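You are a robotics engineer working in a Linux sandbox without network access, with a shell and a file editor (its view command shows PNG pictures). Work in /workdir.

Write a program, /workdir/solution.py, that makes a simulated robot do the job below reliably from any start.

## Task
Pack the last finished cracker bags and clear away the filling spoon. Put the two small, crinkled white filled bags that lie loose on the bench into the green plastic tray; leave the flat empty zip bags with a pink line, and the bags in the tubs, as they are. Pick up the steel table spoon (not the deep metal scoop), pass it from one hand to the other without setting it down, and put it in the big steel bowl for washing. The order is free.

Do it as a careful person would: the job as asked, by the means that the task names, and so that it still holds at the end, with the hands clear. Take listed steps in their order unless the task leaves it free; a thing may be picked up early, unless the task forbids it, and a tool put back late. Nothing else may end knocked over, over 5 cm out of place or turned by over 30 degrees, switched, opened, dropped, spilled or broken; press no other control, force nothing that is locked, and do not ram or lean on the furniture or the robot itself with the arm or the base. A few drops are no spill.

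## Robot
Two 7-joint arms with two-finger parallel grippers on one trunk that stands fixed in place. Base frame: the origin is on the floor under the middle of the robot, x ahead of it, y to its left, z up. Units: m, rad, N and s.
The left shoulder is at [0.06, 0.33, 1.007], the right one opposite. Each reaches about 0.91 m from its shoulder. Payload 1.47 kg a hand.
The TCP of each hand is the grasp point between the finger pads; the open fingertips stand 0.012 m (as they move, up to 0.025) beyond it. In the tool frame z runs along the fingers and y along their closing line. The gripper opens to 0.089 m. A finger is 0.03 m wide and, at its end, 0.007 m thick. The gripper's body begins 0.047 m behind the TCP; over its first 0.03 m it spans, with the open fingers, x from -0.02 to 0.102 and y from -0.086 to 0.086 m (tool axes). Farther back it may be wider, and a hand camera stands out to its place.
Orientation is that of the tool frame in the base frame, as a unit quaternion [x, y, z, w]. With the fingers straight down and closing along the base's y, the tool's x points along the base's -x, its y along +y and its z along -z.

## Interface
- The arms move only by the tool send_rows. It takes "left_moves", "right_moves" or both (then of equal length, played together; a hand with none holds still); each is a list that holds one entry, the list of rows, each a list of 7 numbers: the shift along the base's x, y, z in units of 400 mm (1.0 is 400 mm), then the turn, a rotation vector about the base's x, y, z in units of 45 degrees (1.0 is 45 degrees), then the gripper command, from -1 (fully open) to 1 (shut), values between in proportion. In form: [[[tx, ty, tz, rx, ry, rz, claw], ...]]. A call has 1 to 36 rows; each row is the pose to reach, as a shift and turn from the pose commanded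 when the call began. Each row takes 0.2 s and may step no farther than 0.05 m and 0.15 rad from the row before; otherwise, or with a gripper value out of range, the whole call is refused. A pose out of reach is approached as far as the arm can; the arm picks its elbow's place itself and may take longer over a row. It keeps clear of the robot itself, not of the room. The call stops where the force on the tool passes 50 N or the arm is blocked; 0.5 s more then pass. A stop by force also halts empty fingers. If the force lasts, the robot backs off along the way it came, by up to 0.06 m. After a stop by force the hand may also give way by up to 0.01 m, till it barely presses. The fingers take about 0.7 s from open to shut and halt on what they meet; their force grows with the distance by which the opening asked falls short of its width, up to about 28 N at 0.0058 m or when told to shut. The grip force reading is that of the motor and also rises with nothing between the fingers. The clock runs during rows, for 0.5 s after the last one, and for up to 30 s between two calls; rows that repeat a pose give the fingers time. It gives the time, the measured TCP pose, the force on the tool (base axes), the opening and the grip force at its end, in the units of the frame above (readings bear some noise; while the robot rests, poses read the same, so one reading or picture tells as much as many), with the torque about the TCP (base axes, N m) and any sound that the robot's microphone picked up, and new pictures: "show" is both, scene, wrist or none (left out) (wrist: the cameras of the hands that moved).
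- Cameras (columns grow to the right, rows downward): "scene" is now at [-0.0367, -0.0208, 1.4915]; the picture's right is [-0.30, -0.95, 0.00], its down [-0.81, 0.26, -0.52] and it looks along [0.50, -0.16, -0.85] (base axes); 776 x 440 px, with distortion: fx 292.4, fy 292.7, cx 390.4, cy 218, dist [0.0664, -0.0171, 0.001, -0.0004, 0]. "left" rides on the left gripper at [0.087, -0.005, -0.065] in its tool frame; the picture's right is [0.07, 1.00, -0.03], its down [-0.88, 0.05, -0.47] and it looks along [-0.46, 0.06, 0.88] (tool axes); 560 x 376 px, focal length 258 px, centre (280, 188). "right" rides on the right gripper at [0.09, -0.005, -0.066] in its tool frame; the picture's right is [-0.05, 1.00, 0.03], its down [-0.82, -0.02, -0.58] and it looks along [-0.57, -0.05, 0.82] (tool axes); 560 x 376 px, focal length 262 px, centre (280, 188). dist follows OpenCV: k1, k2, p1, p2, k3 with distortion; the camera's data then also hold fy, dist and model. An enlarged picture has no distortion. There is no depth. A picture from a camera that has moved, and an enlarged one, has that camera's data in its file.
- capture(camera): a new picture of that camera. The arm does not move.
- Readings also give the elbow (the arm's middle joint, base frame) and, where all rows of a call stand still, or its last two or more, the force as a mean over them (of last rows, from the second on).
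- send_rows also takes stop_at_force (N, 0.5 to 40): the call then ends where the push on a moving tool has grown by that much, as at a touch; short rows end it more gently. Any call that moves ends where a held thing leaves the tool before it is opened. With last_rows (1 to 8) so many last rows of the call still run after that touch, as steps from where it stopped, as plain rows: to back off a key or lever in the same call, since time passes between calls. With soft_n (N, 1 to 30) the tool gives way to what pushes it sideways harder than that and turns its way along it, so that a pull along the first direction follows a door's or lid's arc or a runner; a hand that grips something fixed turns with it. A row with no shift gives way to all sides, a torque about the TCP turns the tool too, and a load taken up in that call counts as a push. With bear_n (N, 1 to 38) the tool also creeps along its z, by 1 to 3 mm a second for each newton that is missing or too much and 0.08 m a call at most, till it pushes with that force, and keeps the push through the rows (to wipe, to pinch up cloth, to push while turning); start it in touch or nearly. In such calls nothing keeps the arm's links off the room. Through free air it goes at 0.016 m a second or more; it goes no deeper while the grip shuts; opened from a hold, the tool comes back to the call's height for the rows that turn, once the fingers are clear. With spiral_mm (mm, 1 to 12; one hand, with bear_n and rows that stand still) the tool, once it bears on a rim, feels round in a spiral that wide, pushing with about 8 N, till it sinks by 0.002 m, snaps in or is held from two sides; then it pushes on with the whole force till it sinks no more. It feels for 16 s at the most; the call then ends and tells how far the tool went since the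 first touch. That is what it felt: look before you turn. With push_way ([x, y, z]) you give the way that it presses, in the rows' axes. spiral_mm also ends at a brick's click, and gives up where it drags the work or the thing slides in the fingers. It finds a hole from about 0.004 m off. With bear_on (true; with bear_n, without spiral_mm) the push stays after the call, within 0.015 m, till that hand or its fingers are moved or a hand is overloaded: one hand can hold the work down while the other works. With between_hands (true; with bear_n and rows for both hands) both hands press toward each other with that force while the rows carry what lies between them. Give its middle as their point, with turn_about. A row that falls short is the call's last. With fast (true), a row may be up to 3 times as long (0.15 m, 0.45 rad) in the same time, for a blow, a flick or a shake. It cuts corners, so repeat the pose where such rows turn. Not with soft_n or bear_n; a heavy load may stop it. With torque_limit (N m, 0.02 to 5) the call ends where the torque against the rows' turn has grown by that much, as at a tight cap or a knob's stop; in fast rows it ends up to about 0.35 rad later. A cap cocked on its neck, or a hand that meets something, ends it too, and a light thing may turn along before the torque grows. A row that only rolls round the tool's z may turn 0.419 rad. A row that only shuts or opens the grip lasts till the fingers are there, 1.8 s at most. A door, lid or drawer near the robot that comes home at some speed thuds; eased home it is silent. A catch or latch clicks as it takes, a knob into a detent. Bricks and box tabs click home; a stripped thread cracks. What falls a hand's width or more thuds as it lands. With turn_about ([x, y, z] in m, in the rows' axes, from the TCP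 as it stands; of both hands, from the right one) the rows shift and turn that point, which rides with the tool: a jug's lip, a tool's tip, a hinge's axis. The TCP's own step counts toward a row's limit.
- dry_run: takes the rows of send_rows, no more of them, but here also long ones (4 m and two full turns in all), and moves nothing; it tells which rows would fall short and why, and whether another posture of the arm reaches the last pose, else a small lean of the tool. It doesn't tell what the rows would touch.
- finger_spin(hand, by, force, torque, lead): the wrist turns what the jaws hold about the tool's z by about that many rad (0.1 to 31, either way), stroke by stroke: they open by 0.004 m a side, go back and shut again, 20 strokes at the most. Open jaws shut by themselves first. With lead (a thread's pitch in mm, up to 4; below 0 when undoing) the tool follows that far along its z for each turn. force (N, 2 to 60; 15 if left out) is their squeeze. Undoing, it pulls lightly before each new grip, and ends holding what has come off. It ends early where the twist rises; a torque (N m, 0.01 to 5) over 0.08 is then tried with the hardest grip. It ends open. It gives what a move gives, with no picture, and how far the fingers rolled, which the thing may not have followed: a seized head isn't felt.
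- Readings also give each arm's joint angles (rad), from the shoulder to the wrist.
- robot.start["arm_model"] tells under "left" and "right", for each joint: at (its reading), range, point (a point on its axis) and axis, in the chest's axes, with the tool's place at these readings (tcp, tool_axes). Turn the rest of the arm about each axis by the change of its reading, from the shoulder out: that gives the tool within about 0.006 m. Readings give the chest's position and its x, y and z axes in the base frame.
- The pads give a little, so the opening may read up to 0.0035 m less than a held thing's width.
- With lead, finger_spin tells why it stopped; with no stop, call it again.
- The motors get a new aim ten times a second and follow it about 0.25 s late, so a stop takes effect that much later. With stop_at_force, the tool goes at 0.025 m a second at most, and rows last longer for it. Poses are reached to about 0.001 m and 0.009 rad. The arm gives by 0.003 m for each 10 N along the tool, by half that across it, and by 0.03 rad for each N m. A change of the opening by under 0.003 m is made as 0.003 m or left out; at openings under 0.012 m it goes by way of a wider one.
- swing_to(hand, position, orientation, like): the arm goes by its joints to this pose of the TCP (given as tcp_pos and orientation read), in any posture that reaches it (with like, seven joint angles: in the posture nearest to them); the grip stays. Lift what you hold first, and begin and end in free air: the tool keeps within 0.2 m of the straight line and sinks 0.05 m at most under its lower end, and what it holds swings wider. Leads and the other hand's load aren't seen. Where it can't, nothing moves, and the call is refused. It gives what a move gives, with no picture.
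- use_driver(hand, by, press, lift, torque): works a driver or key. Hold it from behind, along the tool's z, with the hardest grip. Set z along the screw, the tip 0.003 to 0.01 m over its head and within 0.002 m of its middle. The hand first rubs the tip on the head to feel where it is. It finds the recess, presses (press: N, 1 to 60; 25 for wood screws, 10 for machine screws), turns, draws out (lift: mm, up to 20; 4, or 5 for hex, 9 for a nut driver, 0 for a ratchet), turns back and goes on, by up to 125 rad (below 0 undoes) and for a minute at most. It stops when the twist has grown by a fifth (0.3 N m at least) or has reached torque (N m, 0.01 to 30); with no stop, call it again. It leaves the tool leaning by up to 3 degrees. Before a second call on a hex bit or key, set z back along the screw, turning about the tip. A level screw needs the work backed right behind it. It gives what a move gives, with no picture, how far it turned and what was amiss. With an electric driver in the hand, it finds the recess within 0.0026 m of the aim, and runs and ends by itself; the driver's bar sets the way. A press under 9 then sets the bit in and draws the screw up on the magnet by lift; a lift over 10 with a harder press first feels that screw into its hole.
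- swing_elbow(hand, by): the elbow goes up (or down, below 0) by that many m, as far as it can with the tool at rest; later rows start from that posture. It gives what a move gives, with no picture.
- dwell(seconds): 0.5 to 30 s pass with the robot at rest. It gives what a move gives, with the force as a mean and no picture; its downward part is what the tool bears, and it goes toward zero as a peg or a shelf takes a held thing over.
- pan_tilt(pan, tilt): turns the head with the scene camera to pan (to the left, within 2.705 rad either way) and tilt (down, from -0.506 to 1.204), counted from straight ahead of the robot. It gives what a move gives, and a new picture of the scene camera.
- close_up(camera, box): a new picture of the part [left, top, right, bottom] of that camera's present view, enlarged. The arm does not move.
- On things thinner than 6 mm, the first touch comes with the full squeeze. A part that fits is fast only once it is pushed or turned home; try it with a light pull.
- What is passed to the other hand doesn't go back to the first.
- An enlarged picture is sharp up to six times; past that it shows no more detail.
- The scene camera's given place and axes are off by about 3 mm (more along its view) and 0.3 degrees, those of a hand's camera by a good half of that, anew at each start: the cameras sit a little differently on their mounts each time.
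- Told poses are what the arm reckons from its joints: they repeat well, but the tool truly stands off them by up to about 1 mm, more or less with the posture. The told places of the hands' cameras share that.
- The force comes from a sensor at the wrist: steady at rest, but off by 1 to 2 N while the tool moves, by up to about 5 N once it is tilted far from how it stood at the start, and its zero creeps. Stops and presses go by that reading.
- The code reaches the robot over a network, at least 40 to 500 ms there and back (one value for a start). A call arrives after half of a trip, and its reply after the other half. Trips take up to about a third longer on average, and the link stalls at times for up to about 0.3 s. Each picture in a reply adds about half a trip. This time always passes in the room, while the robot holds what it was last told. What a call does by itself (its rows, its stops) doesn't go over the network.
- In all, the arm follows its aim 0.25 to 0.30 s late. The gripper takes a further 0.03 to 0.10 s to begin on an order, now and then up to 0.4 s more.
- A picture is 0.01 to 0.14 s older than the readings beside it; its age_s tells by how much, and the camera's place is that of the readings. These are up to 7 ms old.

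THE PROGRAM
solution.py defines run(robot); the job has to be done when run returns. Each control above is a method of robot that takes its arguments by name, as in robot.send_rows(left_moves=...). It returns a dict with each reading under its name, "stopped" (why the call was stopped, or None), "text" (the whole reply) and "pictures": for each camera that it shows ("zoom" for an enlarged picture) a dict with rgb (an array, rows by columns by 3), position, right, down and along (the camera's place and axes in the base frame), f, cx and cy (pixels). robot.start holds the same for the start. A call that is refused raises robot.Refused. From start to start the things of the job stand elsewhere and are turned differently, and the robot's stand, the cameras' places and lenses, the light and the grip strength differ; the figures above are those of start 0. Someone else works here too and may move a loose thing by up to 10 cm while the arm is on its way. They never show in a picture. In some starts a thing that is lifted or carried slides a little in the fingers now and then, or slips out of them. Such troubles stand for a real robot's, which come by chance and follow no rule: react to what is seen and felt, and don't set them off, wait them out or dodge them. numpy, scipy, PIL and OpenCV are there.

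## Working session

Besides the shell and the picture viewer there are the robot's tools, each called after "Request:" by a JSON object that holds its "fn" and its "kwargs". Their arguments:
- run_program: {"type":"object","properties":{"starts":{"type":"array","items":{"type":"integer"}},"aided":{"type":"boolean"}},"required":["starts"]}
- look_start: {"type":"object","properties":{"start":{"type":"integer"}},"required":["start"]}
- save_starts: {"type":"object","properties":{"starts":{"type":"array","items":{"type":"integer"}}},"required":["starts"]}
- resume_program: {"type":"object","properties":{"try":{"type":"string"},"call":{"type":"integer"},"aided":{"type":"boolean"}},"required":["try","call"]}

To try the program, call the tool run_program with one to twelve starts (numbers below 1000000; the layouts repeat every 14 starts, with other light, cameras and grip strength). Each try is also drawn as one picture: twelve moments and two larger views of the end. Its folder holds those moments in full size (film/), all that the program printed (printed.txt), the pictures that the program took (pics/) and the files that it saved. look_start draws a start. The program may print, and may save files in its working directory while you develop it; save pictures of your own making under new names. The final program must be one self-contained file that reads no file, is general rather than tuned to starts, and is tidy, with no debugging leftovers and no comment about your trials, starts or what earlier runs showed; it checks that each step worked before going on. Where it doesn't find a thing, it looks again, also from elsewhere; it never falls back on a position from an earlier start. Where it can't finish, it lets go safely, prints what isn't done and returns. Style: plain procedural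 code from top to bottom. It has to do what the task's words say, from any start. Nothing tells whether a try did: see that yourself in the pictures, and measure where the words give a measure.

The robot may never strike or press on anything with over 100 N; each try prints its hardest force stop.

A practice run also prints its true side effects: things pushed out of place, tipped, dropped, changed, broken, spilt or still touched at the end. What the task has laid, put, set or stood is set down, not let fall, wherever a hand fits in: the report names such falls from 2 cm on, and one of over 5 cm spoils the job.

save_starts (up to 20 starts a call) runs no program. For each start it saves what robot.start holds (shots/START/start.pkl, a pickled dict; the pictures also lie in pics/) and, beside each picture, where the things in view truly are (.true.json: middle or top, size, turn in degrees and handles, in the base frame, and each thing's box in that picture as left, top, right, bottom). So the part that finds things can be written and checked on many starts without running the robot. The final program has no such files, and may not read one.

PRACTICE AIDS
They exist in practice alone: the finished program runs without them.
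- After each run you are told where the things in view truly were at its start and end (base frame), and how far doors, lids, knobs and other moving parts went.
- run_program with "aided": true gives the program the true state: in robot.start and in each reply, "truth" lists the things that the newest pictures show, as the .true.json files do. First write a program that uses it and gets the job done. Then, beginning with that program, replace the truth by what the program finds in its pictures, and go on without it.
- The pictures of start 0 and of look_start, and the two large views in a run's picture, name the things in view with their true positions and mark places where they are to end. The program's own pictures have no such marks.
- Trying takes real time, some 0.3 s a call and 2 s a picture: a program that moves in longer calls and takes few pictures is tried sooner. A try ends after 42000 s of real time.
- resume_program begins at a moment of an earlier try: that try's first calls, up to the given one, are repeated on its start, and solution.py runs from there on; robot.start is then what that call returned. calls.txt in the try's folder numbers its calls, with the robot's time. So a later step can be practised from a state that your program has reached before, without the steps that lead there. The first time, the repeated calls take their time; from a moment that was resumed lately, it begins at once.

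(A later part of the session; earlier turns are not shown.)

```bash
cd /workdir && sed -n 420,900p solution.py
```

```text
def park(job, hand):
    """Lift the hand out of the way, to its own side."""
    shoulder = job["arms"][hand]["shoulder"]
    side = np.sign(shoulder[1])
    swing, yaw = every(np.radians([35, 55, 75]), np.radians(np.arange(0, 360, 30)))
    positions = shoulder + 0.36 * level(side * swing) + 0.12 * UP
    if np.linalg.norm(positions - pose_of(job, hand)[0], axis=1).min() > 0.02:
        turns = hand_down(yaw)
        cost = strain(job, hand, positions, turns) + 0.3 * swing - 0.1 * np.cos(yaw - side * swing)
        travel(job, hand, positions, turns, cost, "to its resting place")


def nearest_hand(job, *places):
    return min(HANDS, key=lambda hand: max(apart(place, job["arms"][hand]["shoulder"]) for place in places))


# ---------------------------------------------------------------- seeing

def ramp(values, low, high):
    return np.clip((values - low) / (high - low), 0, 1)


def project(view, points):
    """Pixel places of points; those outside the lens's field land off the picture."""
    offsets = points - view["position"]
    depth = offsets @ view["along"]
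    in_field = depth > 0.45 * np.linalg.norm(offsets, axis=-1)
    x, y = (offsets @ view[axis] / np.where(in_field, depth, 1) for axis in ("right", "down"))
    k1, k2, p1, p2, k3 = view["dist"]
    r2 = x * x + y * y
    gain = 1 + r2 * (k1 + r2 * (k2 + r2 * k3))
    column = view["cx"] + view["f"] * (x * gain + 2 * p1 * x * y + p2 * (r2 + 2 * x * x))
    row = view["cy"] + view["fy"] * (y * gain + 2 * p2 * x * y + p1 * (r2 + 2 * y * y))
    return np.where(in_field[..., None], np.stack([column, row], -1), -9).astype(np.float32)


def brighten(job, camera, picture):
    """A picture, scaled up if the brightest whites that its camera has shown so far are dim."""
    peak = job["peaks"][camera] = max(job["peaks"].get(camera, 60), np.percentile(picture["rgb"].mean(2), 99.9))
    return {**picture, "rgb": picture["rgb"] * max(1.0, 240 / peak)}


def make_view(job, picture):
    """A picture with its colour classes, and a mask of the pixels that the robot doesn't hide."""
    view = {"fy": picture["f"], "dist": np.zeros(5), **picture}
    height, width = view["rgb"].shape[:2]
    pixels = np.stack(np.meshgrid(np.arange(width), np.arange(height)), -1).astype(np.float32)
    matrix = np.array([[view["f"], 0, view["cx"]], [0, view["fy"], view["cy"]], [0, 0, 1]])
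    plane = cv2.undistortPoints(pixels.reshape(-1, 1, 2), matrix, np.array(view["dist"], float))
    rays = plane.reshape(height, width, 2) @ np.array([view["right"], view["down"]]) + view["along"]
    rays = (rays / np.linalg.norm(rays, axis=2, keepdims=True)).astype(np.float32)
    seen = np.ones((height, width), bool)
    for hand in HANDS:
        for centre, radius in zip(*balls_now(job, hand)):
            offset = (centre - view["position"]).astype(np.float32)
            distance = np.linalg.norm(offset)
            if distance > 1.1 * radius + 0.03:
                seen &= rays @ offset < np.sqrt(distance ** 2 - (1.1 * radius + 0.002) ** 2)
    colour = cv2.GaussianBlur(view["rgb"].astype(np.float32), (0, 0), 0.7)
    tone = np.log(colour + 12)
    red, green, blue = np.moveaxis(tone, 2, 0)
    view["seen"], view["tone"] = seen.astype(np.float32), tone
    view["green"] = ramp(green - (red + blue) / 2, 0.12, 0.24)
    view["grey"] = ramp(np.ptp(tone, axis=2), 0.45, 0.30) * ramp(colour.mean(2), 45, 70) * (1 - view["green"])
    view["white"] = ramp(colour.min(2), 85, 120) * ramp(np.ptp(tone, axis=2), 0.45, 0.30)
    redness = red - green
    view["pink"] = ramp(redness - cv2.medianBlur(redness, 5), 0.03, 0.08) * ramp(colour[..., 0], 110, 140)
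    return view


def look(job, camera):
    return make_view(job, brighten(job, camera, command(job, "capture", camera=camera)["pictures"][camera]))


def look_with_head(job, target):
    offset = target - job["head"]
    tilt = np.clip(np.arctan2(-offset[2], np.hypot(offset[0], offset[1])), -0.5, 1.2)
    command(job, "pan_tilt", pan=float(np.arctan2(offset[1], offset[0])), tilt=float(tilt))
    return look(job, "scene")


def look_from_above(job, hand, target, distance=0.45):
    """Bring a hand's camera over a place, as steeply as the arm allows, and take a picture."""
    lens, sight = job["cameras"][hand]
    yaw, lean, distances = every(np.radians(np.arange(0, 360, 20)), np.radians(np.arange(-45, 76, 15)),
                                 distance + np.array([0, 0.08, 0.16, 0.28]))
    turns = hand_down(yaw, lean)
    sights = turns @ sight
    positions = target - distances[:, None] * sights - turns @ lens
    slant = np.arccos(np.clip(-sights[:, 2], -1, 1))
    cost = strain(job, hand, positions, turns) + slant + 2 * distances + 0.3 * np.abs(lean)
    cost[positions[:, 2] < target[2] + distance - 0.13] = np.inf
    travel(job, hand, positions, turns, cost, "to a viewpoint")
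    return look(job, hand)


def make_grid(centre, half, cell):
    steps = np.arange(-round(half / cell), round(half / cell) + 1) * cell
    return np.stack(np.meshgrid(centre[0] + steps, centre[1] + steps), -1)


def flatten(view, grid, height, *layers):
    """Layers of a view as they appear on a level grid at a height."""
    pixels = project(view, at_height(grid, height))
    return [cv2.remap(view[layer], pixels, None, cv2.INTER_LINEAR) for layer in layers]


def correlate(image, kernel):
    return cv2.filter2D(image.astype(np.float32), -1, kernel.astype(np.float32), borderType=cv2.BORDER_CONSTANT)


def mean_under(image, kernel):
    return correlate(image, kernel / kernel.sum())


def kernel_axes(reach, cell, yaw):
    """Coordinates along and across a turned shape, for the cells of a kernel."""
    grid = make_grid((0, 0), reach, cell)
    return grid @ level(yaw)[:2], grid @ level(yaw + np.pi / 2)[:2]


def box_distance(along, across, length, width, corner=0.0):
    """Signed distance to the outline of a rectangle with round corners."""
    u, v = np.abs(along) - length / 2 + corner, np.abs(across) - width / 2 + corner
    return np.hypot(np.maximum(u, 0), np.maximum(v, 0)) + np.minimum(np.maximum(u, v), 0) - corner


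def share_of(views, grid, cell, height, layer, radius):
    """How much of the disc round each cell has a colour class, over all views."""
    total = weight = 0
    for view in views:
        values, seen = flatten(view, grid, height, layer, "seen")
        total, weight = total + values * seen, weight + seen
    disc = np.hypot(*kernel_axes(radius, cell, 0)) <= radius
    return mean_under(total, disc) / (mean_under(weight, disc) + 0.05)


def edge_field(views, grid, height, contrast):
    """Edges on a level grid, as complex numbers with twice their angle, and how many views see each cell."""
    edges = weight = 0
    for view in views:
        tone, seen = flatten(view, grid, height, "tone", "seen")
        seen = cv2.erode((seen > 0.99).astype(np.float32), np.ones((5, 5)))
        tone = cv2.GaussianBlur(tone, (0, 0), 0.8)
        doubled = (((cv2.Sobel(tone, -1, 1, 0) + 1j * cv2.Sobel(tone, -1, 0, 1)) / 8) ** 2).mean(2)
        edges, weight = edges + seen * doubled / (np.abs(doubled) + contrast ** 2), weight + seen
    return edges, weight


def outline_band(distance, cell):
    return ramp(np.abs(distance), 1.2 * cell, 0)


def outline_match(edges, distance, cell, part=1.0):
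    """How well edges follow (a part of) the outline whose signed distance is given."""
    band = outline_band(distance, cell) * part
    kernel = band / band.sum() * np.exp(2j * np.arctan2(*np.gradient(distance)))
    return correlate(edges.real, kernel.real) + correlate(edges.imag, kernel.imag)


def rim_scores(views, grid, cell, height, shapes, contrast=0.06):
    """For each shape (length, width, corner, yaw) and cell: how well the views' edges follow that rim."""
    edges, weight = edge_field(views, grid, height, contrast)
    scores = []
    for length, width, corner, yaw in shapes:
        distance = box_distance(*kernel_axes(np.hypot(length, width) / 2, cell, yaw), length, width, corner)
        scores.append(outline_match(edges, distance, cell) / (mean_under(weight, outline_band(distance, cell)) + 0.7))
    return np.array(scores)


def best_of(scores, grid):
    """The highest score, with the index of its shape and its place on the grid."""
    shape, row, column = np.unravel_index(scores.argmax(), scores.shape)
    return float(scores.max()), shape, grid[row, column]


def fit_rim(score_rims, views, near, heights, shapes):
    """The best fitting rim close to a place, as score, level place, height and shape."""
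    grid = make_grid(near, 0.04 + max(shape[0] for shape in shapes) * 0.62, 0.003)
    fits = []
    for height in heights:
        score, shape, place = best_of(score_rims(views, grid, 0.003, height, shapes) * (apart(grid, near) < 0.04), grid)
        fits.append((score, place, height, shapes[shape]))
    return max(fits, key=lambda fit: fit[0])


def circles(*radii):
    return [(2 * radius, 2 * radius, radius, 0.0) for radius in radii]


def bowl_scores(views, grid, cell, rim, shapes):
    return rim_scores(views, grid, cell, rim, shapes, contrast=0.15)


def find_bowl(job, views, centre, half):
    """The steel bowl: a round rim with grey inside it. Several views also tell its height."""
    grid, rim = make_grid(centre, half, 0.006), job["bench"] + BOWL_RIM
    scores = bowl_scores(views, grid, 0.006, rim, circles(0.97 * BOWL_RADIUS, 1.02 * BOWL_RADIUS))
    scores *= ramp(share_of(views, grid, 0.006, rim, "grey", 0.11), 0.1, 0.5)
    heights = [rim] if len(views) == 1 else rim + np.linspace(-0.016, 0.016, 9)
    score, place, height, _ = fit_rim(bowl_scores, views, best_of(scores, grid)[2], heights,
                                      circles(*BOWL_RADIUS * np.linspace(0.94, 1.06, 7)))
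    if min(score, scores.max()) < 0.16:
        return None
    return {"place": np.append(place, height - BOWL_RIM), "held by": None}


def tray_scores(views, grid, cell, rim, shapes):
    """The mean match of the tray's rim and of the outline of its floor."""
    floors = [(length - 0.029, width - 0.029, 0.015, yaw) for length, width, _, yaw in shapes]
    return (rim_scores(views, grid, cell, rim, shapes, contrast=0.035)
            + rim_scores(views, grid, cell, rim - TRAY_RIM + TRAY_FLOOR, floors, contrast=0.035)) / 2


def find_tray(job, views, centre, half):
    """The tray: a rectangular rim and floor with green inside."""
    grid, rim = make_grid(centre, half, 0.006), job["bench"] + TRAY_RIM
    shapes = [(TRAY_LENGTH, TRAY_WIDTH, 0.03, yaw) for yaw in np.radians(np.arange(0, 180, 4))]
    scores = tray_scores(views, grid, 0.006, rim, shapes)
    scores *= ramp(share_of(views, grid, 0.006, rim, "green", 0.13), 0.05, 0.3)
    _, shape, near = best_of(scores, grid)
    shapes = [(scale * TRAY_LENGTH, scale * TRAY_WIDTH, 0.03, shapes[shape][3] + turn)
              for scale in (0.96, 0.98, 1.0, 1.02, 1.04) for turn in np.radians([-2, -1, 0, 1, 2])]
    score, place, _, shape = fit_rim(tray_scores, views, near, rim + np.array([-0.004, 0, 0.004]), shapes)
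    if min(score, scores.max()) < 0.2:
        return None
    return {"place": np.append(place, job["bench"]), "size": np.array(shape[:2]), "yaw": shape[3]}


def find_tubs(job, views, centre, half):
    """The tall tubs: round rims high over the bench, with white below them."""
    grid, bench = make_grid(centre, half, 0.006), job["bench"]
    scores = np.vstack([rim_scores(views, grid, 0.006, bench + TUB_RIM + rise, circles(TUB_RADIUS))
                        for rise in (-0.01, 0.01)])
    scores *= ramp(share_of(views, grid, 0.006, bench + TUB_RIM - 0.03, "white", 0.09), 0.1, 0.6)
    scores *= ramp(share_of(views, grid, 0.006, bench + 0.04, "grey", 0.09), 0.2, 0.7)
    if job["bowl"]:
        scores *= apart(grid, job["bowl"]["place"]) > 0.2
    tubs = []
    while len(tubs) < 3 and scores.max() > 0.13:
        heights, shapes = bench + TUB_RIM + np.linspace(-0.02, 0.03, 6), circles(*np.linspace(0.125, 0.149, 5))
        _, place, height, shape = fit_rim(rim_scores, views, best_of(scores, grid)[2], heights, shapes)
        tubs.append({"place": np.append(place, bench), "radius": max(shape[2], TUB_RADIUS), "rim": height - bench})
        scores *= apart(grid, place) > 0.22
    return tubs


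def open_to_view(job, view, grid, height):
    """Which cells of a grid are not behind or in a tub or the bowl."""
    vessels = [(tub["place"], TUB_FOOT, tub["radius"], tub["rim"]) for tub in job["tubs"]]
    if job["bowl"]:
        vessels.append((job["bowl"]["place"], 0.06, BOWL_RADIUS + 0.004, BOWL_RIM))
    free = np.ones(grid.shape[:2], bool)
    for place, foot, top, rim in vessels:
        for part in np.linspace(0, 1, 9):
            share = (place[2] + part * rim - height) / (view["position"][2] - height)
            if share < 1:
                free &= apart(grid + share * (view["position"][:2] - grid), place) > foot + part * (top - foot)
    return free


def bag_scores(job, view, grid, cell, yaws):
    """For each turn and cell, the match of a filled bag: a white rectangle of its size without a pink line.

    Where it lies on the empty zip bags, its edge shows as a step from their bluish white to its warmer one.
    """
    height = job["bench"] + BAG_SEAM
    white, pink, tone, seen = flatten(view, grid, height, "white", "pink", "tone", "seen")
    seen = cv2.erode(((seen > 0.99) & open_to_view(job, view, grid, height)).astype(np.float32), np.ones((3, 3)))
    amid_white = cv2.erode(white, np.ones((3, 3)), iterations=round(0.004 / cell)) > 0.8
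    slopes = (np.gradient(white) + amid_white * np.gradient(tone[..., 0] - tone[..., 2]) / 0.15) * seen
    scores = []
    for yaw in yaws:
        distance = box_distance(*kernel_axes(0.066, cell, yaw), BAG_LENGTH, BAG_WIDTH)
        inward = -ramp(np.abs(distance), 0.009, 0.001) * np.gradient(distance) / (2 * BAG_LENGTH + 2 * BAG_WIDTH)
        flaws = mean_under((2 * (1 - white) + 10 * pink) * seen, distance < -0.007)
        scores.append(sum(map(correlate, slopes, inward)) - flaws)
    return np.array(scores)


def head_distance(along, across):
    """Roughly, the signed distance to the outline of the spoon's oval head."""
    return (np.hypot(along / 0.030, across / 0.0195) - 1) * 0.023


def spoon_scores(job, view, grid, cell, yaws):
    """For each turn and cell, the match of the spoon: a glinting oval head and a thin handle, on green."""
    height = job["bench"] + SPOON[-1, 2]
    edges = edge_field([view], grid, height, 0.04)[0] * open_to_view(job, view, grid, height)
    red, green, blue = np.moveaxis(flatten(view, grid, height, "tone")[0], 2, 0)
    greenness, reddish = np.clip(green - (red + blue) / 2, -0.05, 0.25), ramp(red - green, 0.15, 0.3)
    scores = []
    for yaw in yaws:
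        along, across = kernel_axes(0.1, cell, yaw)
        head = head_distance(along - HEAD, across)
        handle = np.abs(across) - np.interp(along, SPOON[:, 0], SPOON[:, 1])
        stem = np.abs(along + 0.03) < 0.058
        on_head, on_handle, beside = head < -0.003, stem & (handle < 0), stem & (np.abs(handle - 0.008) < 0.004)
        ground = np.minimum(mean_under(greenness, beside & (across > 0)), mean_under(greenness, beside & (across < 0)))
        shoulders = (np.abs(head - 0.012) < 0.005) & (along < 0.06) & (np.abs(across) > 0.012)
        glints, clutter = (mean_under(np.abs(edges), area) for area in (on_head, shoulders))
        score = 2 * ramp(glints, 0.2, 0.7) * ramp(glints - clutter, 0.1, 0.4)
        for outline, part, area in ((head, 1.0, on_head), (handle, stem, on_handle)):
            score *= np.sqrt(np.maximum(outline_match(edges, outline, cell, part), 0))
            score *= ramp(ground - mean_under(greenness, area), 0, 0.12) * ramp(mean_under(reddish, area), 0.4, 0.1)
        scores.append(score)
    return np.array(scores)


def over_tray(job, places, margin=0.0):
    return (np.abs(in_tray_frame(job["tray"], places)[..., :2]) < job["tray"]["size"] / 2 - margin).all(-1)


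def find_loose(job, name, view, centre, half, least=0.62):
    """The bags or spoons that a view shows outside the tray and within reach, best first."""
    score_shapes, span = {"bag": (bag_scores, 180), "spoon": (spoon_scores, 360)}[name]
    grid, yaws = make_grid(centre, half, 0.0035), np.radians(np.arange(0, span, 5))
    reach = np.min([apart(grid, arm["shoulder"]) for arm in job["arms"].values()], 0)
    scores = score_shapes(job, view, grid, 0.0035, yaws) * (reach < 0.86) * ~over_tray(job, at_height(grid, 0.0))
    hits = []
    for _ in range(3):
        score, shape, near = best_of(scores, grid)
        if score < least / 3:
            break
        scores *= apart(grid, near) > 0.04
        fine, turns = make_grid(near, 0.115, 0.0015), yaws[shape] + np.radians(np.arange(-4, 5))
        score, shape, place = best_of(score_shapes(job, view, fine, 0.0015, turns) * (apart(fine, near) < 0.015), fine)
        if score > least:
            hits.append({"place": at_height(place, job["bench"]), "yaw": turns[shape], "score": score})
    return sorted(hits, key=lambda hit: -hit["score"])


def view_from(view, position, turn, grip):
    """A view in the frame of a held thing, given the tool's pose in the room and in that frame."""
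    frame = turn @ grip[1].T
    axes = {axis: view[axis] @ frame for axis in ("right", "down", "along")}
    return {**view, **axes, "position": (view["position"] - position) @ frame + grip[0]}


def fit_spoon_in_fingers(view, position, turn):
    """The best match of the spoon's head in front of a hand's fingers, and the tool's pose in the spoon's frame."""
    grid, head = make_grid((HEAD, 0), 0.075, 0.0015), head_distance(*kernel_axes(0.045, 0.0015, 0))
    fits = []
    for tool in hand_down(0, np.radians(np.arange(-21, 76, 3))):
        offset = np.array([NECK - 0.015, 0, 0.013]) - tool @ [-0.015, 0, 0.012]
        edges, _ = edge_field([view_from(view, position, turn, (offset, tool))], grid, SPOON[-1, 2], 0.04)
        glints, clutter = (mean_under(np.abs(edges), area) for area in (head < 0, np.abs(head - 0.008) < 0.003))
        scores = (outline_match(edges, head, 0.0015) + glints / 2 - clutter) * (np.abs(grid[..., 1]) < 0.007)
        score, _, place = best_of(scores[None], grid)
        fits.append((score, (offset + [HEAD - place[0], 0, 0], tool)))
    return max(fits, key=lambda fit: fit[0])


def white_in_fingers(view, position, turn):
    """How much of the space between a hand's fingertips is white."""
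    x, y, z = every(np.linspace(-0.025, 0.025, 12), np.linspace(-0.01, 0.01, 5), [0.016])
    pixels = project(view, position + np.column_stack([x, y, z])[None] @ turn.T)
    return cv2.remap(view["white"], pixels, None, cv2.INTER_LINEAR).mean()


def covered_in_tray(job, view):
    """The places on the tray's floor that bags cover, one for each 3 mm square.

    Glare is as white as a bag, but it fades smoothly into the floor, where a bag has a sharp edge.
    """
    grid = make_grid(job["tray"]["place"], 0.21, 0.003)
    places = at_height(grid, job["bench"])
    white, tone, seen = flatten(view, grid, job["bench"] + TRAY_FLOOR + BAG_SEAM, "white", "tone", "seen")
    floor, brightness = over_tray(job, places, 0.022), np.exp(tone.mean(2))
    detail = cv2.GaussianBlur(np.abs(brightness - cv2.GaussianBlur(brightness, (0, 0), 1.2)), (0, 0), 1.0)
    smooth = floor & (detail < 1.7 + np.median(detail[floor]))
    _, patches = cv2.connectedComponents(smooth.astype(np.uint8), connectivity=4)
    covered = floor & (white * seen > 0.5) & ~np.isin(patches, patches[smooth & (white < 0.5)])
    return places[cv2.morphologyEx(covered.astype(np.uint8), cv2.MORPH_OPEN, np.ones((7, 7))) > 0]


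def new_edges_in_bowl(job, before, after):
    """The area of the bowl's inside where a view shows edges that an earlier one from the same place doesn't."""
    place = job["bowl"]["place"]
    grid = make_grid(place, 0.09, 0.0015)
    (old, seen), (new, _) = (edge_field([view], grid, place[2] + 0.03, 0.06) for view in (before, after))
    gain = np.abs(new) - cv2.dilate(np.abs(old), np.ones((5, 5)))
    return np.count_nonzero((gain * seen > 0.3) & (apart(grid, place) < 0.075)) * 0.0015 ** 2


# ---------------------------------------------------------------- finding things

def note_tubs(job, found):
    """Take over newly found tubs; unless two were found, those seen earlier are kept clear of as well."""
    earlier = [tub for tub in job["tubs"] if all(apart(tub["place"], new["place"]) > 0.2 for new in found)]
    job["tubs"] = found if len(found) > 1 else found + earlier


def map_room(job, views, centre, half):
    """Fill in the bowl, the tray and the tubs from some views, as far as they show them."""
    job["bowl"] = find_bowl(job, views, centre, half) or job["bowl"]
    if job["bowl"]:
        job["bench"] = job["bowl"]["place"][2]
    job["tray"] = find_tray(job, views, centre, half) or job["tray"]
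    note_tubs(job, find_tubs(job, views, centre, half))


def overview(job, target, distance=0.45):
    """A picture from above by whichever hand gets there, or else by the head."""
    first = nearest_hand(job, target)
    for hand in (first, OTHER[first]):
        try:
            park(job, OTHER[hand])
            return look_from_above(job, hand, target, distance)
        except Failed:
            continue
    return look_with_head(job, target)


def survey(job):
    """Find the bowl, the tray and the tubs, and first leads to the loose things."""
    views = [make_view(job, brighten(job, camera, picture)) for camera, picture in job["now"]["pictures"].items()]
    pan = job["now"]["head pan, tilt"][0]
    for turn in (None, 0.0, 0.7, -0.7, 1.4, -1.4):
        if turn is not None:
            target = 0.65 * level(pan + turn) + job["bench"] * UP
            views += [look_with_head(job, target), overview(job, target, 0.5)]
        map_room(job, views, 0.45 * level(pan), 1.0)
        if job["bowl"] and job["tray"]:
            break
    else:
        raise Missing("the bowl or the tray is nowhere to be seen")
    middle = (job["bowl"]["place"] + job["tray"]["place"]) / 2
    for place in (middle, (middle + job["tray"]["place"]) / 2, (middle + job["bowl"]["place"]) / 2):
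        views.append(overview(job, place + TUB_RIM * UP, 0.38))
        note_tubs(job, find_tubs(job, views, middle, 0.65))
        if len(job["tubs"]) > 1:
            break
    close = [overview(job, job[name]["place"]) for name in ("tray", "bowl")]
    map_room(job, views + close, middle, 0.65)
    for name in ("bag", "spoon"):
        note_leads(job, name, [hit for view in views[:1] + close for hit in find_loose(job, name, view, middle, 0.55)])
    return True


def note_leads(job, name, hits):
    """Put the places of new hits, best first, at the head of the places to look for a thing."""
    for hit in sorted(hits, key=lambda hit: hit["score"]):
        job["leads"][name] = [hit["place"]] + [lead for lead in job["leads"][name] if apart(lead, hit["place"]) > 0.05]


def put_lead_last(job, name):
    job["leads"][name].append(job["leads"][name].pop(0))


def search(job, name):
    """A loose thing, looked for where it was last seen and then from places all round."""
    leads, hits = job["leads"][name][:3] or [job["bowl"]["place"]], []
    around = sorted(leads[0] + 0.25 * level(np.arange(6) * np.pi / 3), key=np.linalg.norm)
    viewpoints = [(place, 0.42) for place in leads + around] + [(place, 0.3) for place in leads]
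    for place, distance in viewpoints:
        hits += find_loose(job, name, overview(job, at_height(place, job["bench"]), distance), place, 0.36, least=0.5)
        if any(hit["score"] > 0.72 for hit in hits):
            break
    if not hits:
        raise Missing(f"no loose {name} is to be seen")
    note_leads(job, name, hits)
    return max(hits, key=lambda hit: hit["score"])


def relocate(job, hand, name, distance, view=None):
    """Find the bowl or the tray anew, in a given view or else from above; returns the view that showed it."""
    finder = {"bowl": find_bowl, "tray": find_tray}[name]
    for extra in (0.0, 0.08, 0.2):
        view = view or look_from_above(job, hand, job[name]["place"], distance + extra)
        found = finder(job, [view], job[name]["place"], 0.36)
        if found:
            job[name] = found
            return view
        view = None
    raise Failed(f"the {name} is no longer to be seen")


# ---------------------------------------------------------------- picking up
```

```bash
cd /workdir && sed -n 900,1422p solution.py | head -270
```

```text
# ---------------------------------------------------------------- picking up

def grasp_poses(job, hand, place, yaws, opening):
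    """Tool poses that put the shut fingertips just over the bench at a place, with their costs."""
    yaw, twist, lean = every(yaws, np.radians([0, -7, 7, -14, 14]), np.radians([0, 15, 30, 40, -15]))
    turns = hand_down(yaw + twist, lean)
    heights = job["bench"] + 0.002 + 0.013 * np.abs(np.sin(lean))
    positions = at_height(place, 0.0) + heights[:, None] * UP - fingertip(0.03) * turns[:, :, 2]
    cost = strain(job, hand, positions, turns, opening=opening) + 3 * np.abs(twist) + np.abs(lean)
    return positions, turns, cost


def aim(job, hand, name, thing, grasps):
    """Hover over a thing, looking and correcting until it lies under the fingers; returns it and the grasp."""
    for looks in range(8):
        (position, turn), (positions, turns, cost) = pose_of(job, hand), grasps(job, hand, thing)
        turned = angle_between(turns, turn)
        cost += 0.2 * (turned > 0.1) * (looks > 0)
        best = cost.argmin()
        over = looks > 0 and apart(position, positions[best]) < 0.025 and turned[best] < 0.3
        if over and np.isfinite(cost[best]) and np.linalg.norm(position - 0.06 * UP - positions[best]) < 0.006:
            return thing, positions[best], turns[best]
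        travel(job, hand, positions + (0.06 if over else 0.14) * UP, turns, cost, f"to the {name}")
        expected = thing["place"]
        hits = find_loose(job, name, look(job, hand), expected, 0.22, least=0.67)
        if not hits:
            put_lead_last(job, name)
            raise Failed(f"the {name} is not where it seemed to be")
        thing = max(hits, key=lambda hit: hit["score"] - 4 * apart(hit["place"], expected))
        note_leads(job, name, [thing])
    raise Failed(f"the {name} does not keep still")


def lowest_fingertip(job, hand):
    position, turn = pose_of(job, hand)
    return position[2] + fingertip(opening_of(job, hand)) * turn[2, 2] - 0.013 * abs(turn[2, 0])


def feel_bench(job, hand, position, turn):
    """Lower the open fingers astride a thing until they meet the bench, then raise them to the grasp's height."""
    above_bench, doubt = position[2] - job["bench"], job["bench doubt"]
    move_straight(job, hand, position + (0.025 + doubt) * UP, turn, step=0.012)
    if not touch(job, hand, -UP, 0.05 + 2 * doubt, 3.0):
        raise Failed("the fingers found no bench under them")
    felt = lowest_fingertip(job, hand)
    if felt > job["bench"] + doubt:
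        job["bench doubt"] += 0.004
        raise Failed("a finger came down on something")
    if not job["clear spots"] or felt < job["bench"]:
        for thing in [job["bowl"], job["tray"]] + job["tubs"]:
            job["bench"] = thing["place"][2] = felt
    job["bench doubt"] = 0.004
    job["clear spots"].append(at_height(position, felt))
    move_straight(job, hand, at_height(position, felt + above_bench), turn, step=0.005)


def thing_balls(name):
    """Rows of x, y, z, radius in a thing's own frame: x along it (toward the spoon's head), z up from where it lay."""
    if name == "bag":
        return np.column_stack(every([-0.032, 0, 0.032], [-0.014, 0.014], [0.012], [0.016]))
    along = np.linspace(-0.089, 0.083, 12)
    radius = np.clip(np.interp(along, SPOON[:, 0], SPOON[:, 1]), 0.005, 0.011)
    return np.column_stack([along, 0 * along, np.interp(along, SPOON[:, 0], SPOON[:, 2]) - radius / 3, radius])


def grip_on(job, hand, thing):
    """The tool's pose in the frame of a thing that lies on the bench between its fingers."""
    position, turn = pose_of(job, hand)
    frame = spin(np.arctan2(turn[1, 0], turn[0, 0]))
    return (position - at_height(thing["place"], job["bench"])) @ frame * [1, 0, 1], frame.T @ turn


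def note_held(job, hand, name, grip):
    """Note a thing as a hand's load; grip is the tool's pose in the thing's frame."""
    balls = thing_balls(name)
    job["held"][hand], job["grip"][hand] = name, grip
    job["load"][hand] = np.column_stack([(balls[:, :3] - grip[0]) @ grip[1], balls[:, 3]])


def still_held(job, hand):
    """Whether a hand has its load: the spoon keeps the fingers apart, a soft bag shows in the camera."""
    if job["held"][hand] == "spoon":
        return 0.001 < opening_of(job, hand) < 0.025
    return white_in_fingers(look(job, hand), *pose_of(job, hand)) > 0.35


def check_held(job, hand, moment):
    if not still_held(job, hand):
        raise Failed(f"the {job['held'][hand]} is not in the {hand} hand {moment}")


def let_go(job, hand, opening):
    set_grip(job, hand, opening)
    job["held"][hand], job["load"][hand] = None, NO_LOAD


def lift(job, hand, height):
    move_straight(job, hand, pose_of(job, hand)[0] + height * UP, step=0.012)


# ---------------------------------------------------------------- the bags

def bag_grasps(job, hand, bag):
    """Grasps under a bag's bulge: as upright and as low as can be, with the fingers' lowest corners at its middle."""
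    positions, turns, cost = grasp_poses(job, hand, bag["place"], [bag["yaw"], bag["yaw"] + np.pi], BAG_OPENING)
    slopes = turns[:, 2, 0]
    shifts = at_height(np.clip(0.03 * slopes, -0.01, 0.01)[:, None] * turns[:, :, 0], -0.0015)
    return positions + shifts, turns, cost + 2 * np.abs(slopes)


def pick_bag(job, hand, bag):
    """Take a bag across its width, without squeezing what is in it."""
    set_grip(job, hand, BAG_OPENING)
    bag, position, turn = aim(job, hand, "bag", bag, bag_grasps)
    feel_bench(job, hand, position, turn)
    if white_in_fingers(look(job, hand), *pose_of(job, hand)) < 0.7:
        raise Failed("the bag is not between the fingers")
    set_grip(job, hand, BAG_GRIP)
    note_held(job, hand, "bag", grip_on(job, hand, bag))
    lift(job, hand, 0.08)
    check_held(job, hand, "after lifting")
    job["bags lifted"] += 1


def count_packed(job):
    """How many bags lie in the tray, by the area that they cover; too few call for looks from either side."""
    hand = job["packing hand"]
    set_grip(job, hand, FULL_OPENING)
    covered = covered_in_tray(job, relocate(job, hand, "tray", 0.42))
    middle, one_bag = job["tray"]["place"], 1.05 * BAG_LENGTH * BAG_WIDTH / 0.003 ** 2
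    nearer = at_height(0.2 * (job["arms"][hand]["shoulder"] - middle), 0.0)
    for target in middle + spin(np.radians([50, -50])) @ nearer:
        if round(len(covered) / one_bag) < min(2, job["bags lifted"]):
            covered = max(covered, covered_in_tray(job, overview(job, target, 0.38)), key=len)
    job["packed"] = covered - middle
    return min(round(len(covered) / one_bag), job["bags lifted"])


def place_bag(job, hand):
    """Set the held bag down on a free part of the tray's floor, without the fingers jogging the tray."""
    relocate(job, hand, "tray", 0.3)
    tray = job["tray"]
    along, across, yaw, lean = every(np.linspace(-0.09, 0.09, 7), [-0.048, 0.048],
                                     np.radians(np.arange(0, 360, 15)), np.radians([0, 12, 24, 36, 48]))
    turns = hand_down(tray["yaw"] + yaw, lean)
    offsets = np.column_stack([along, across, TRAY_FLOOR + 0.004 + 0.015 * np.sin(lean)]) @ spin(tray["yaw"]).T
    positions = tray["place"] + offsets - fingertip(BAG_GRIP) * turns[:, :, 2]
    cost = strain(job, hand, positions, turns, opening=BAG_RELEASE) + 2 * lean + 3 * np.abs(along) + np.abs(np.sin(yaw))
    if len(job["packed"]):
        cost += 60 * np.maximum(0.06 - apart(offsets[:, None], job["packed"]).min(1), 0)
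    index = travel(job, hand, positions + 0.09 * UP, turns, cost, "to the tray", step=0.025)
    move_straight(job, hand, positions[index] + 0.05 * UP, step=0.012)
    touch(job, hand, -UP, 0.05, 3.0)
    if pose_of(job, hand)[0][2] > positions[index, 2] + 0.03:
        raise Failed("the bag met something above the tray's floor")
    let_go(job, hand, BAG_RELEASE)
    lift(job, hand, 0.1)


def pack_bag(job):
    """Return whether both bags lie in the tray; if they don't, move a loose one there."""
    if job["bags lifted"] and count_packed(job) >= 2:
        return True
    bag = search(job, "bag")
    hand = job["packing hand"] = nearest_hand(job, bag["place"], job["tray"]["place"])
    park(job, OTHER[hand])
    pick_bag(job, hand, bag)
    place_bag(job, hand)
    put_lead_last(job, "bag")
    return False


# ---------------------------------------------------------------- the spoon

def spoon_grasps(job, hand, spoon):
    return grasp_poses(job, hand, spoon["place"] + NECK * level(spoon["yaw"]), [spoon["yaw"]], SPOON_OPENING)


def look_at_neck_grip(job, hand, grip):
    """The grip on the spoon's neck as the hand's camera shows it; the expected one where the picture is unclear."""
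    view = look({**job, "load": dict.fromkeys(HANDS, NO_LOAD)}, hand)
    score, seen = fit_spoon_in_fingers(view, *pose_of(job, hand))
    pinch = seen[0] + 0.012 * seen[1][:, 2]
    if score < 0.25 or score > 0.45 and abs(pinch[0] - NECK) > 0.02:
        raise Failed(f"the {hand} hand doesn't have the spoon by its neck")
    return seen if score > 0.45 else grip


def pick_spoon(job, hand, spoon):
    """Take the spoon by its neck, which leaves the handle for the other hand."""
    set_grip(job, hand, SPOON_OPENING)
    spoon, position, turn = aim(job, hand, "spoon", spoon, spoon_grasps)
    feel_bench(job, hand, position, turn)
    set_grip(job, hand, 0.0)
    note_held(job, hand, "spoon", look_at_neck_grip(job, hand, grip_on(job, hand, spoon)))
    lift(job, hand, 0.06)
    check_held(job, hand, "after lifting")


def handle_grips(leans):
    """Tool poses on the spoon's handle, in the spoon's frame; they lean away from the head."""
    turns = hand_down(np.pi, -np.asarray(leans))
    point = np.array([HANDLE, 0, np.interp(HANDLE, SPOON[:, 0], SPOON[:, 2])])
    return point - HANDLE_DEPTH * turns[..., 2], turns


def plan_handover(job, giver):
    """Poses for passing the spoon, low over the cleared area's middle: both hands' poses, the taker's lean, costs."""
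    taker, grip = OTHER[giver], job["grip"][giver]
    shoulders = np.array([job["arms"][hand]["shoulder"] for hand in (giver, taker)])
    places = make_grid(pose_of(job, giver)[0], 0.6, 0.04).reshape(-1, 2)
    reach = apart(places[:, None], shoulders)
    places = places[(reach.min(1) > 0.3) & (reach.max(1) < 0.8) & (places[:, 0] > 0.25)]
    detour = apart(places, np.mean(job["clear spots"], 0))
    nearest = np.argsort(detour)
    spot, height, yaw, pitch, lean = every([*nearest[:12], *nearest[12:44:2]], [0.07, 0.13, 0.2],
                                           np.radians(np.arange(-60, 61, 20)), np.radians([-15, 0, 15]),
                                           np.radians([32, 45]))
    sag = max(0.0, np.arcsin(grip[1][2, 0]))
    spot, pitch, lean = spot.astype(int), pitch + sag, lean + sag
    origins = np.column_stack([places[spot], job["bench"] + height])
    ways = shoulders[0] - shoulders[1]
    frames = spin(np.arctan2(ways[1], ways[0]) + yaw, pitch)
    offsets, turns = handle_grips(lean)
    giving = origins + frames @ grip[0], frames @ grip[1]
    taking = origins + (frames @ offsets[..., None])[..., 0], frames @ turns
    cost = 5 * detour[spot] + 6 * height + 0.5 * np.abs(pitch) + 1.5 * lean
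    cost += strain(job, giver, *giving)
    fit = np.flatnonzero(np.isfinite(cost))
    joints, _ = posture(job["arms"][giver], giving[0][fit], giving[1][fit])
    other = arm_balls(job["arms"][giver], joints, hand_balls(0.008))
    for back in (0.0, STAND_OFF):
        positions = taking[0][fit] - back * taking[1][fit, :, 2]
        cost[fit] += strain(job, taker, positions, taking[1][fit], opening=HANDLE_OPENING, other=other)
    return giving, taking, lean, cost


def hand_over(job, giver):
    """Pass the spoon to the other hand, which takes it by the handle."""
    taker = OTHER[giver]
    set_grip(job, taker, HANDLE_OPENING)
    for _ in range(3):
        planned = job["grip"][giver]
        giving, taking, leans, cost = plan_handover(job, giver)
        index = travel(job, giver, *giving, cost, "to the meeting place", step=0.02)
        check_held(job, giver, "at the meeting place")
        note_held(job, giver, "spoon", look_at_neck_grip(job, giver, planned))
        if angle_between(planned[1], job["grip"][giver][1]) < 0.25:
            break
    position, turn = taking[0][index], taking[1][index]
    travel(job, taker, (position - STAND_OFF * turn[:, 2])[None], turn[None], [0.0], "to the spoon")
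    check_held(job, giver, "at the meeting place")
    if slide(job, taker, position, step=0.005, stop_at_force=8.0):
        raise Failed(f"the {taker} hand met something on its way to the handle")
    set_grip(job, taker, 0.0)
    if opening_of(job, taker) < 0.001:
        raise Failed(f"the {taker} hand missed the handle")
    note_held(job, taker, "spoon", handle_grips(leans[index]))
    let_go(job, giver, SPOON_OPENING)
    position, turn = pose_of(job, giver)
    move_straight(job, giver, position - STAND_OFF * turn[:, 2], step=0.012)
    check_held(job, taker, "after the other hand let go")


def lower_spoon(job, hand, goal):
    """Lower the spoon until it rests; one that has swung down in the fingers is then tipped back about its head."""
    if not touch(job, hand, -UP, pose_of(job, hand)[0][2] - goal[2] + 0.05, 2.5):
        raise Failed("the spoon found nothing to rest on")
    position, turn = pose_of(job, hand)
    early, to_tip = position[2] - goal[2], turn @ job["load"][hand][-1, :3]
```

```bash
cd /workdir && sed -n 1170,1422p solution.py
```

```text
    if early > 0.015:
        length = np.linalg.norm(to_tip)
        pitches = np.linspace(np.arcsin(min(1, (early + 0.015 - to_tip[2]) / length)), np.arcsin(-to_tip[2] / length))
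        arc = goal + to_tip - length * spin(np.arctan2(to_tip[1], to_tip[0]), pitches)[:, :, 0]
        if not slide(job, hand, arc[0], step=0.005, stop_at_force=4.0):
            play(job, hand, arc, np.tile(turn, (len(arc), 1, 1)), 0.005, stop_at_force=4.0)
    if pose_of(job, hand)[0][2] > goal[2] + 0.035:
        raise Failed("the spoon met something too high up to be let go")


def bowl_poses(grip):
    """Tool poses that rest the spoon's head in a bowl at the origin, with the costs of their tilt and height."""
    balls = thing_balls("spoon")
    yaw, pitch, roll, shift = every(np.radians(np.arange(0, 360, 20)), np.radians([15, 22, 29, 36, 44, 52, 60]),
                                    np.radians([0, -20, 20]), [-0.035, -0.025, -0.015, -0.005, 0.005])
    frames = spin(yaw, pitch, roll)
    origins = shift[:, None] * level(yaw)
    centres = origins[:, None] + balls[:, :3] @ frames.transpose(0, 2, 1)
    floor = np.interp(np.linalg.norm(centres[..., :2], axis=2) + 0.7 * balls[:, 3], *BOWL_WALL.T)
    origins[:, 2] = (floor + 0.7 * balls[:, 3] - centres[..., 2]).max(1)
    return origins + frames @ grip[0], frames @ grip[1], 50 * origins[:, 2] + np.abs(roll)


def lay_in_bowl(job, hand):
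    """Lower the spoon into the bowl until it rests there, and let go."""
    offsets, turns, pose_cost = bowl_poses(job["grip"][hand])
    for _ in range(5):
        place = job["bowl"]["place"]
        cost = pose_cost + sum(strain(job, hand, place + offsets + rise * UP, turns, opening=SPOON_RELEASE,
                                      into_bowl=True) for rise in (0.0, 0.06, 0.12))
        if job["bowl"]["held by"]:
            to_holder = pose_of(job, OTHER[hand])[0] - place
            cost += 100 * np.abs(offsets[:, :2] @ to_holder[:2])
        hovers = place + at_height(offsets, BOWL_RIM + 0.175)
        index = travel(job, hand, hovers, turns, cost + strain(job, hand, hovers, turns), "to the bowl", step=0.025)
        before = look(job, hand)
        check_held(job, hand, "over the bowl")
        in_view = job["bowl"]["held by"] or relocate(job, hand, "bowl", 0.38, before) is before
        if in_view and apart(job["bowl"]["place"], place) < 0.015:
            break
    else:
        raise Failed("the bowl does not keep still")
    hover, goal = pose_of(job, hand)[0], job["bowl"]["place"] + offsets[index]
    try:
        move_straight(job, hand, goal + 0.105 * UP, step=0.012)
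        lower_spoon(job, hand, goal)
        let_go(job, hand, SPOON_RELEASE)
    finally:
        slide(job, hand, hover, turns[index], step=0.012)
    if new_edges_in_bowl(job, before, look(job, hand)) < 0.0002:
        raise Failed("the spoon is not to be seen in the bowl")


def rim_grips(azimuths, sides):
    """Tool poses on the rim of a bowl at the origin, the fingers along its wall and the camera to one side."""
    radius, height = RIM_GRIP
    return at_height(radius * level(azimuths), height), spin(azimuths, RIM_LEAN) @ hand_down(sides * np.pi / 2)


def pick_bowl(job, hand):
    """Grip the bowl's rim on the side of the hand's shoulder."""
    set_grip(job, hand, RIM_OPENING)
    relocate(job, hand, "bowl", 0.38)
    toward = job["arms"][hand]["shoulder"] - job["bowl"]["place"]
    swings, sides = every(np.radians(np.arange(-45, 46, 15)), [-1, 1])
    offsets, turns = rim_grips(np.arctan2(toward[1], toward[0]) + swings, sides)
    positions = job["bowl"]["place"] + offsets
    cost = strain({**job, "bowl": None}, hand, positions, turns) + 0.3 * np.abs(swings)
    index = travel(job, hand, positions - 0.08 * turns[:, :, 2], turns, cost, "to the bowl's rim")
    if touch(job, hand, turns[index, :, 2], 0.08, 4.0):
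        raise Failed("a finger came down on the bowl's rim")
    set_grip(job, hand, 0.0)
    job["bowl"].update({"held by": hand, "home": (job["bowl"]["place"], *pose_of(job, hand)), "trip": None})


def plan_bowl_trip(job, hand):
    """A route that brings the lifted bowl into the other hand's reach, and where the bowl then is."""
    place, (position, turn) = job["bowl"]["place"], pose_of(job, hand)
    radii, azimuths = every([0.045, 0.1], np.radians(np.arange(0, 360, 30)))
    wall = place + at_height(radii[:, None] * level(azimuths), radii) - position
    loaded = {**job, "load": {**job["load"], hand: np.insert(wall @ turn, 3, 0.04, axis=1)}}
    reach, bearing, yaw = every([0.66, 0.70], np.radians(np.arange(-70, 71, 4)), np.radians(np.arange(-120, 121, 15)))
    places = at_height(job["arms"][OTHER[hand]]["shoulder"] + reach[:, None] * level(bearing), place[2])
    positions, turns = places + spin(yaw) @ (position - place), spin(yaw) @ turn
    in_the_way = reach - apart(positions, job["arms"][OTHER[hand]]["shoulder"])
    cramped = np.maximum(0.38 - apart(places, job["arms"][hand]["shoulder"]), 0)
    cost = strain(loaded, hand, positions, turns) + apart(places, place) + 0.1 * np.abs(yaw)
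    cost += 2 * in_the_way + 10 * cramped
    for index in cheapest(cost, 12):
        route = plan_route(loaded, hand, positions[index], turns[index], heights=[0.0])
        if route:
            return route, places[index]
    raise Failed("there is no clear way to bring the bowl to the spoon")


def bring_bowl(job, hand):
    """Hold the bowl out to the hand with the spoon, which can't reach it."""
    park(job, OTHER[hand])
    pick_bowl(job, hand)
    bowl = job["bowl"]
    home, position, turn = bowl["home"]
    away = min([home - tub["place"] for tub in job["tubs"]] or [position - home], key=np.linalg.norm)
    shift = at_height(0.12 * away / np.linalg.norm(away[:2]), 0.1)
    lift(job, hand, 0.03)
    move_straight(job, hand, position + shift, turn, step=0.012)
    if opening_of(job, hand) < 0.0005:
        raise Failed("the bowl did not come up with the fingers")
    bowl["place"] = home + shift
    bowl["trip"], bowl["place"] = plan_bowl_trip(job, hand)
    follow(job, hand, bowl["trip"], step=0.014)


def return_bowl(job):
    """Take a held bowl back the way it came, once the other arm is clear of it, and set it down where it stood."""
    bowl, hand = job["bowl"], job["bowl"]["held by"]
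    home, position, turn = bowl["home"]
    park(job, OTHER[hand])
    if bowl["trip"]:
        reached = np.linalg.norm(bowl["trip"][0] - pose_of(job, hand)[0], axis=1).argmin()
        follow(job, hand, [poses[reached::-1] for poses in bowl["trip"][:2]], step=0.014)
        bowl["trip"] = None
    move_straight(job, hand, position + 0.03 * UP, turn, step=0.012)
    touch(job, hand, -UP, 0.05, 6.0)
    set_grip(job, hand, RIM_OPENING)
    job["bowl"] = {"place": home, "held by": None}
    move_straight(job, hand, position - 0.08 * turn[:, 2], step=0.012)


def fetch_spoon(job):
    """Pick the spoon up and pass it on, if possible to the hand nearer the bowl."""
    spoon = search(job, "spoon")
    giver = OTHER[nearest_hand(job, job["bowl"]["place"])]
    if apart(spoon["place"], job["arms"][giver]["shoulder"]) > EASY_REACH:
        giver = OTHER[giver]
    park(job, OTHER[giver])
    pick_spoon(job, giver, spoon)
    hand_over(job, giver)


def clear_spoon(job):
    """Get the spoon from the bench into the bowl, by way of both hands."""
    if "spoon" not in job["held"].values():
        fetch_spoon(job)
    hand = next(hand for hand in HANDS if job["held"][hand])
    park(job, OTHER[hand])
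    if apart(job["bowl"]["place"], job["arms"][hand]["shoulder"]) > FULL_REACH:
        bring_bowl(job, OTHER[hand])
    lay_in_bowl(job, hand)
    return True


# ---------------------------------------------------------------- the whole job

def put_back(job, hand):
    """Set a hand's load down where something was picked up; the long spoon rather amid those places."""
    spots, (offset, turn) = np.array(job["clear spots"][::-1]), job["grip"][hand]
    if job["held"][hand] == "spoon":
        spots = np.vstack([spots.mean(0), spots])
    spot, yaw, pitch = every(range(len(spots)), np.radians(np.arange(0, 360, 20)), np.radians([0, 12, 24, 36, 48]))
    frames = spin(yaw, pitch)
    positions, turns = spots[spot.astype(int)] + frames @ offset + 0.08 * np.sin(pitch)[:, None] * UP, frames @ turn
    cost = strain(job, hand, positions, turns) + 3 * pitch + 0.2 * spot
    index = travel(job, hand, positions + 0.09 * UP, turns, cost, "to set its load down", step=0.02)
    if job["held"][hand] == "spoon":
        lower_spoon(job, hand, positions[index])
    else:
        touch(job, hand, -UP, 0.09, 3.0)


def back_off(job, hand):
    """Open a hand that is shut on nothing, and draw it back from what it is close to."""
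    if not job["held"][hand] and opening_of(job, hand) < 0.025:
        set_grip(job, hand, SPOON_OPENING)
    position, turn = pose_of(job, hand)
    if position[2] < job["bench"] + 0.09 or clearance(job, hand, joints_of(job, hand)[None])[0] < 0.01:
        slide(job, hand, position - STAND_OFF * turn[:, 2], step=0.012)


def unload(job, hand):
    """Free a hand of its load, unless there is no place within its reach to set it down."""
    if still_held(job, hand):
        if apart(job["clear spots"], job["arms"][hand]["shoulder"]).min() > FULL_REACH:
            return
        put_back(job, hand)
    job["leads"][job["held"][hand]].insert(0, pose_of(job, hand)[0])
    let_go(job, hand, min(opening_of(job, hand) + 0.03, FULL_OPENING))
    lift(job, hand, 0.05)


def recover(job):
    """Back both hands off what they are close to, and put back what they hold."""
    holder = job["bowl"] and job["bowl"]["held by"]
    for hand in sorted(HANDS, key=lambda hand: bool(job["held"][hand])):
        if hand != holder:
            back_off(job, hand)
    if holder:
        return_bowl(job)
    for hand in HANDS:
        if job["held"][hand]:
            unload(job, hand)


def rest(job):
    if job["bowl"]["held by"]:
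        return_bowl(job)
    for hand in HANDS:
        park(job, hand)
    return not any(job["held"].values())


def keep_trying(job, step, attempts):
    """Repeat a step until it reports success, tidying up after each failure."""
    troubles, job["repeats"] = [], 0
    for _ in range(attempts):
        try:
            if job["troubled"]:
                recover(job)
                job["troubled"] = False
            if step(job):
                return True
        except Failed as trouble:
            print(f"Trouble: {trouble}.")
            job["troubled"], job["repeats"] = True, troubles.count(str(trouble))
            troubles.append(str(trouble))
            if isinstance(trouble, Missing):
                break
    return False


def new_job(robot):
    start = robot.start
    job = {"robot": robot, "now": dict(start), "arms": {hand: read_arm(start, hand) for hand in HANDS},
           "head": start["pictures"]["scene"]["position"], "cameras": {}, "peaks": {}, "grip": {},
           "claw": dict.fromkeys(HANDS, -1.0), "held": dict.fromkeys(HANDS), "load": dict.fromkeys(HANDS, NO_LOAD),
           "bench": BENCH_GUESS, "bench doubt": 0.008, "clear spots": [], "bowl": None, "tray": None, "tubs": [],
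           "leads": {"bag": [], "spoon": []}, "packed": [], "bags lifted": 0, "troubled": False, "repeats": 0}
    for hand in HANDS:
        (position, turn), picture = pose_of(job, hand), start["pictures"][hand]
        job["cameras"][hand] = (picture["position"] - position) @ turn, picture["along"] @ turn
    return job


def run(robot):
    job = new_job(robot)
    if not keep_trying(job, survey, 2):
        print("Not done: neither the bags nor the spoon, since the bowl or the tray was not found.")
        return
    if not keep_trying(job, pack_bag, 12):
        print("Not done: the two bags were not both seen to be in the tray.")
    if not keep_trying(job, clear_spoon, 8):
        print("Not done: the spoon was not seen to be in the bowl.")
    if not keep_trying(job, rest, 3):
        print("Not done: the hands are not both empty and at rest.")
```

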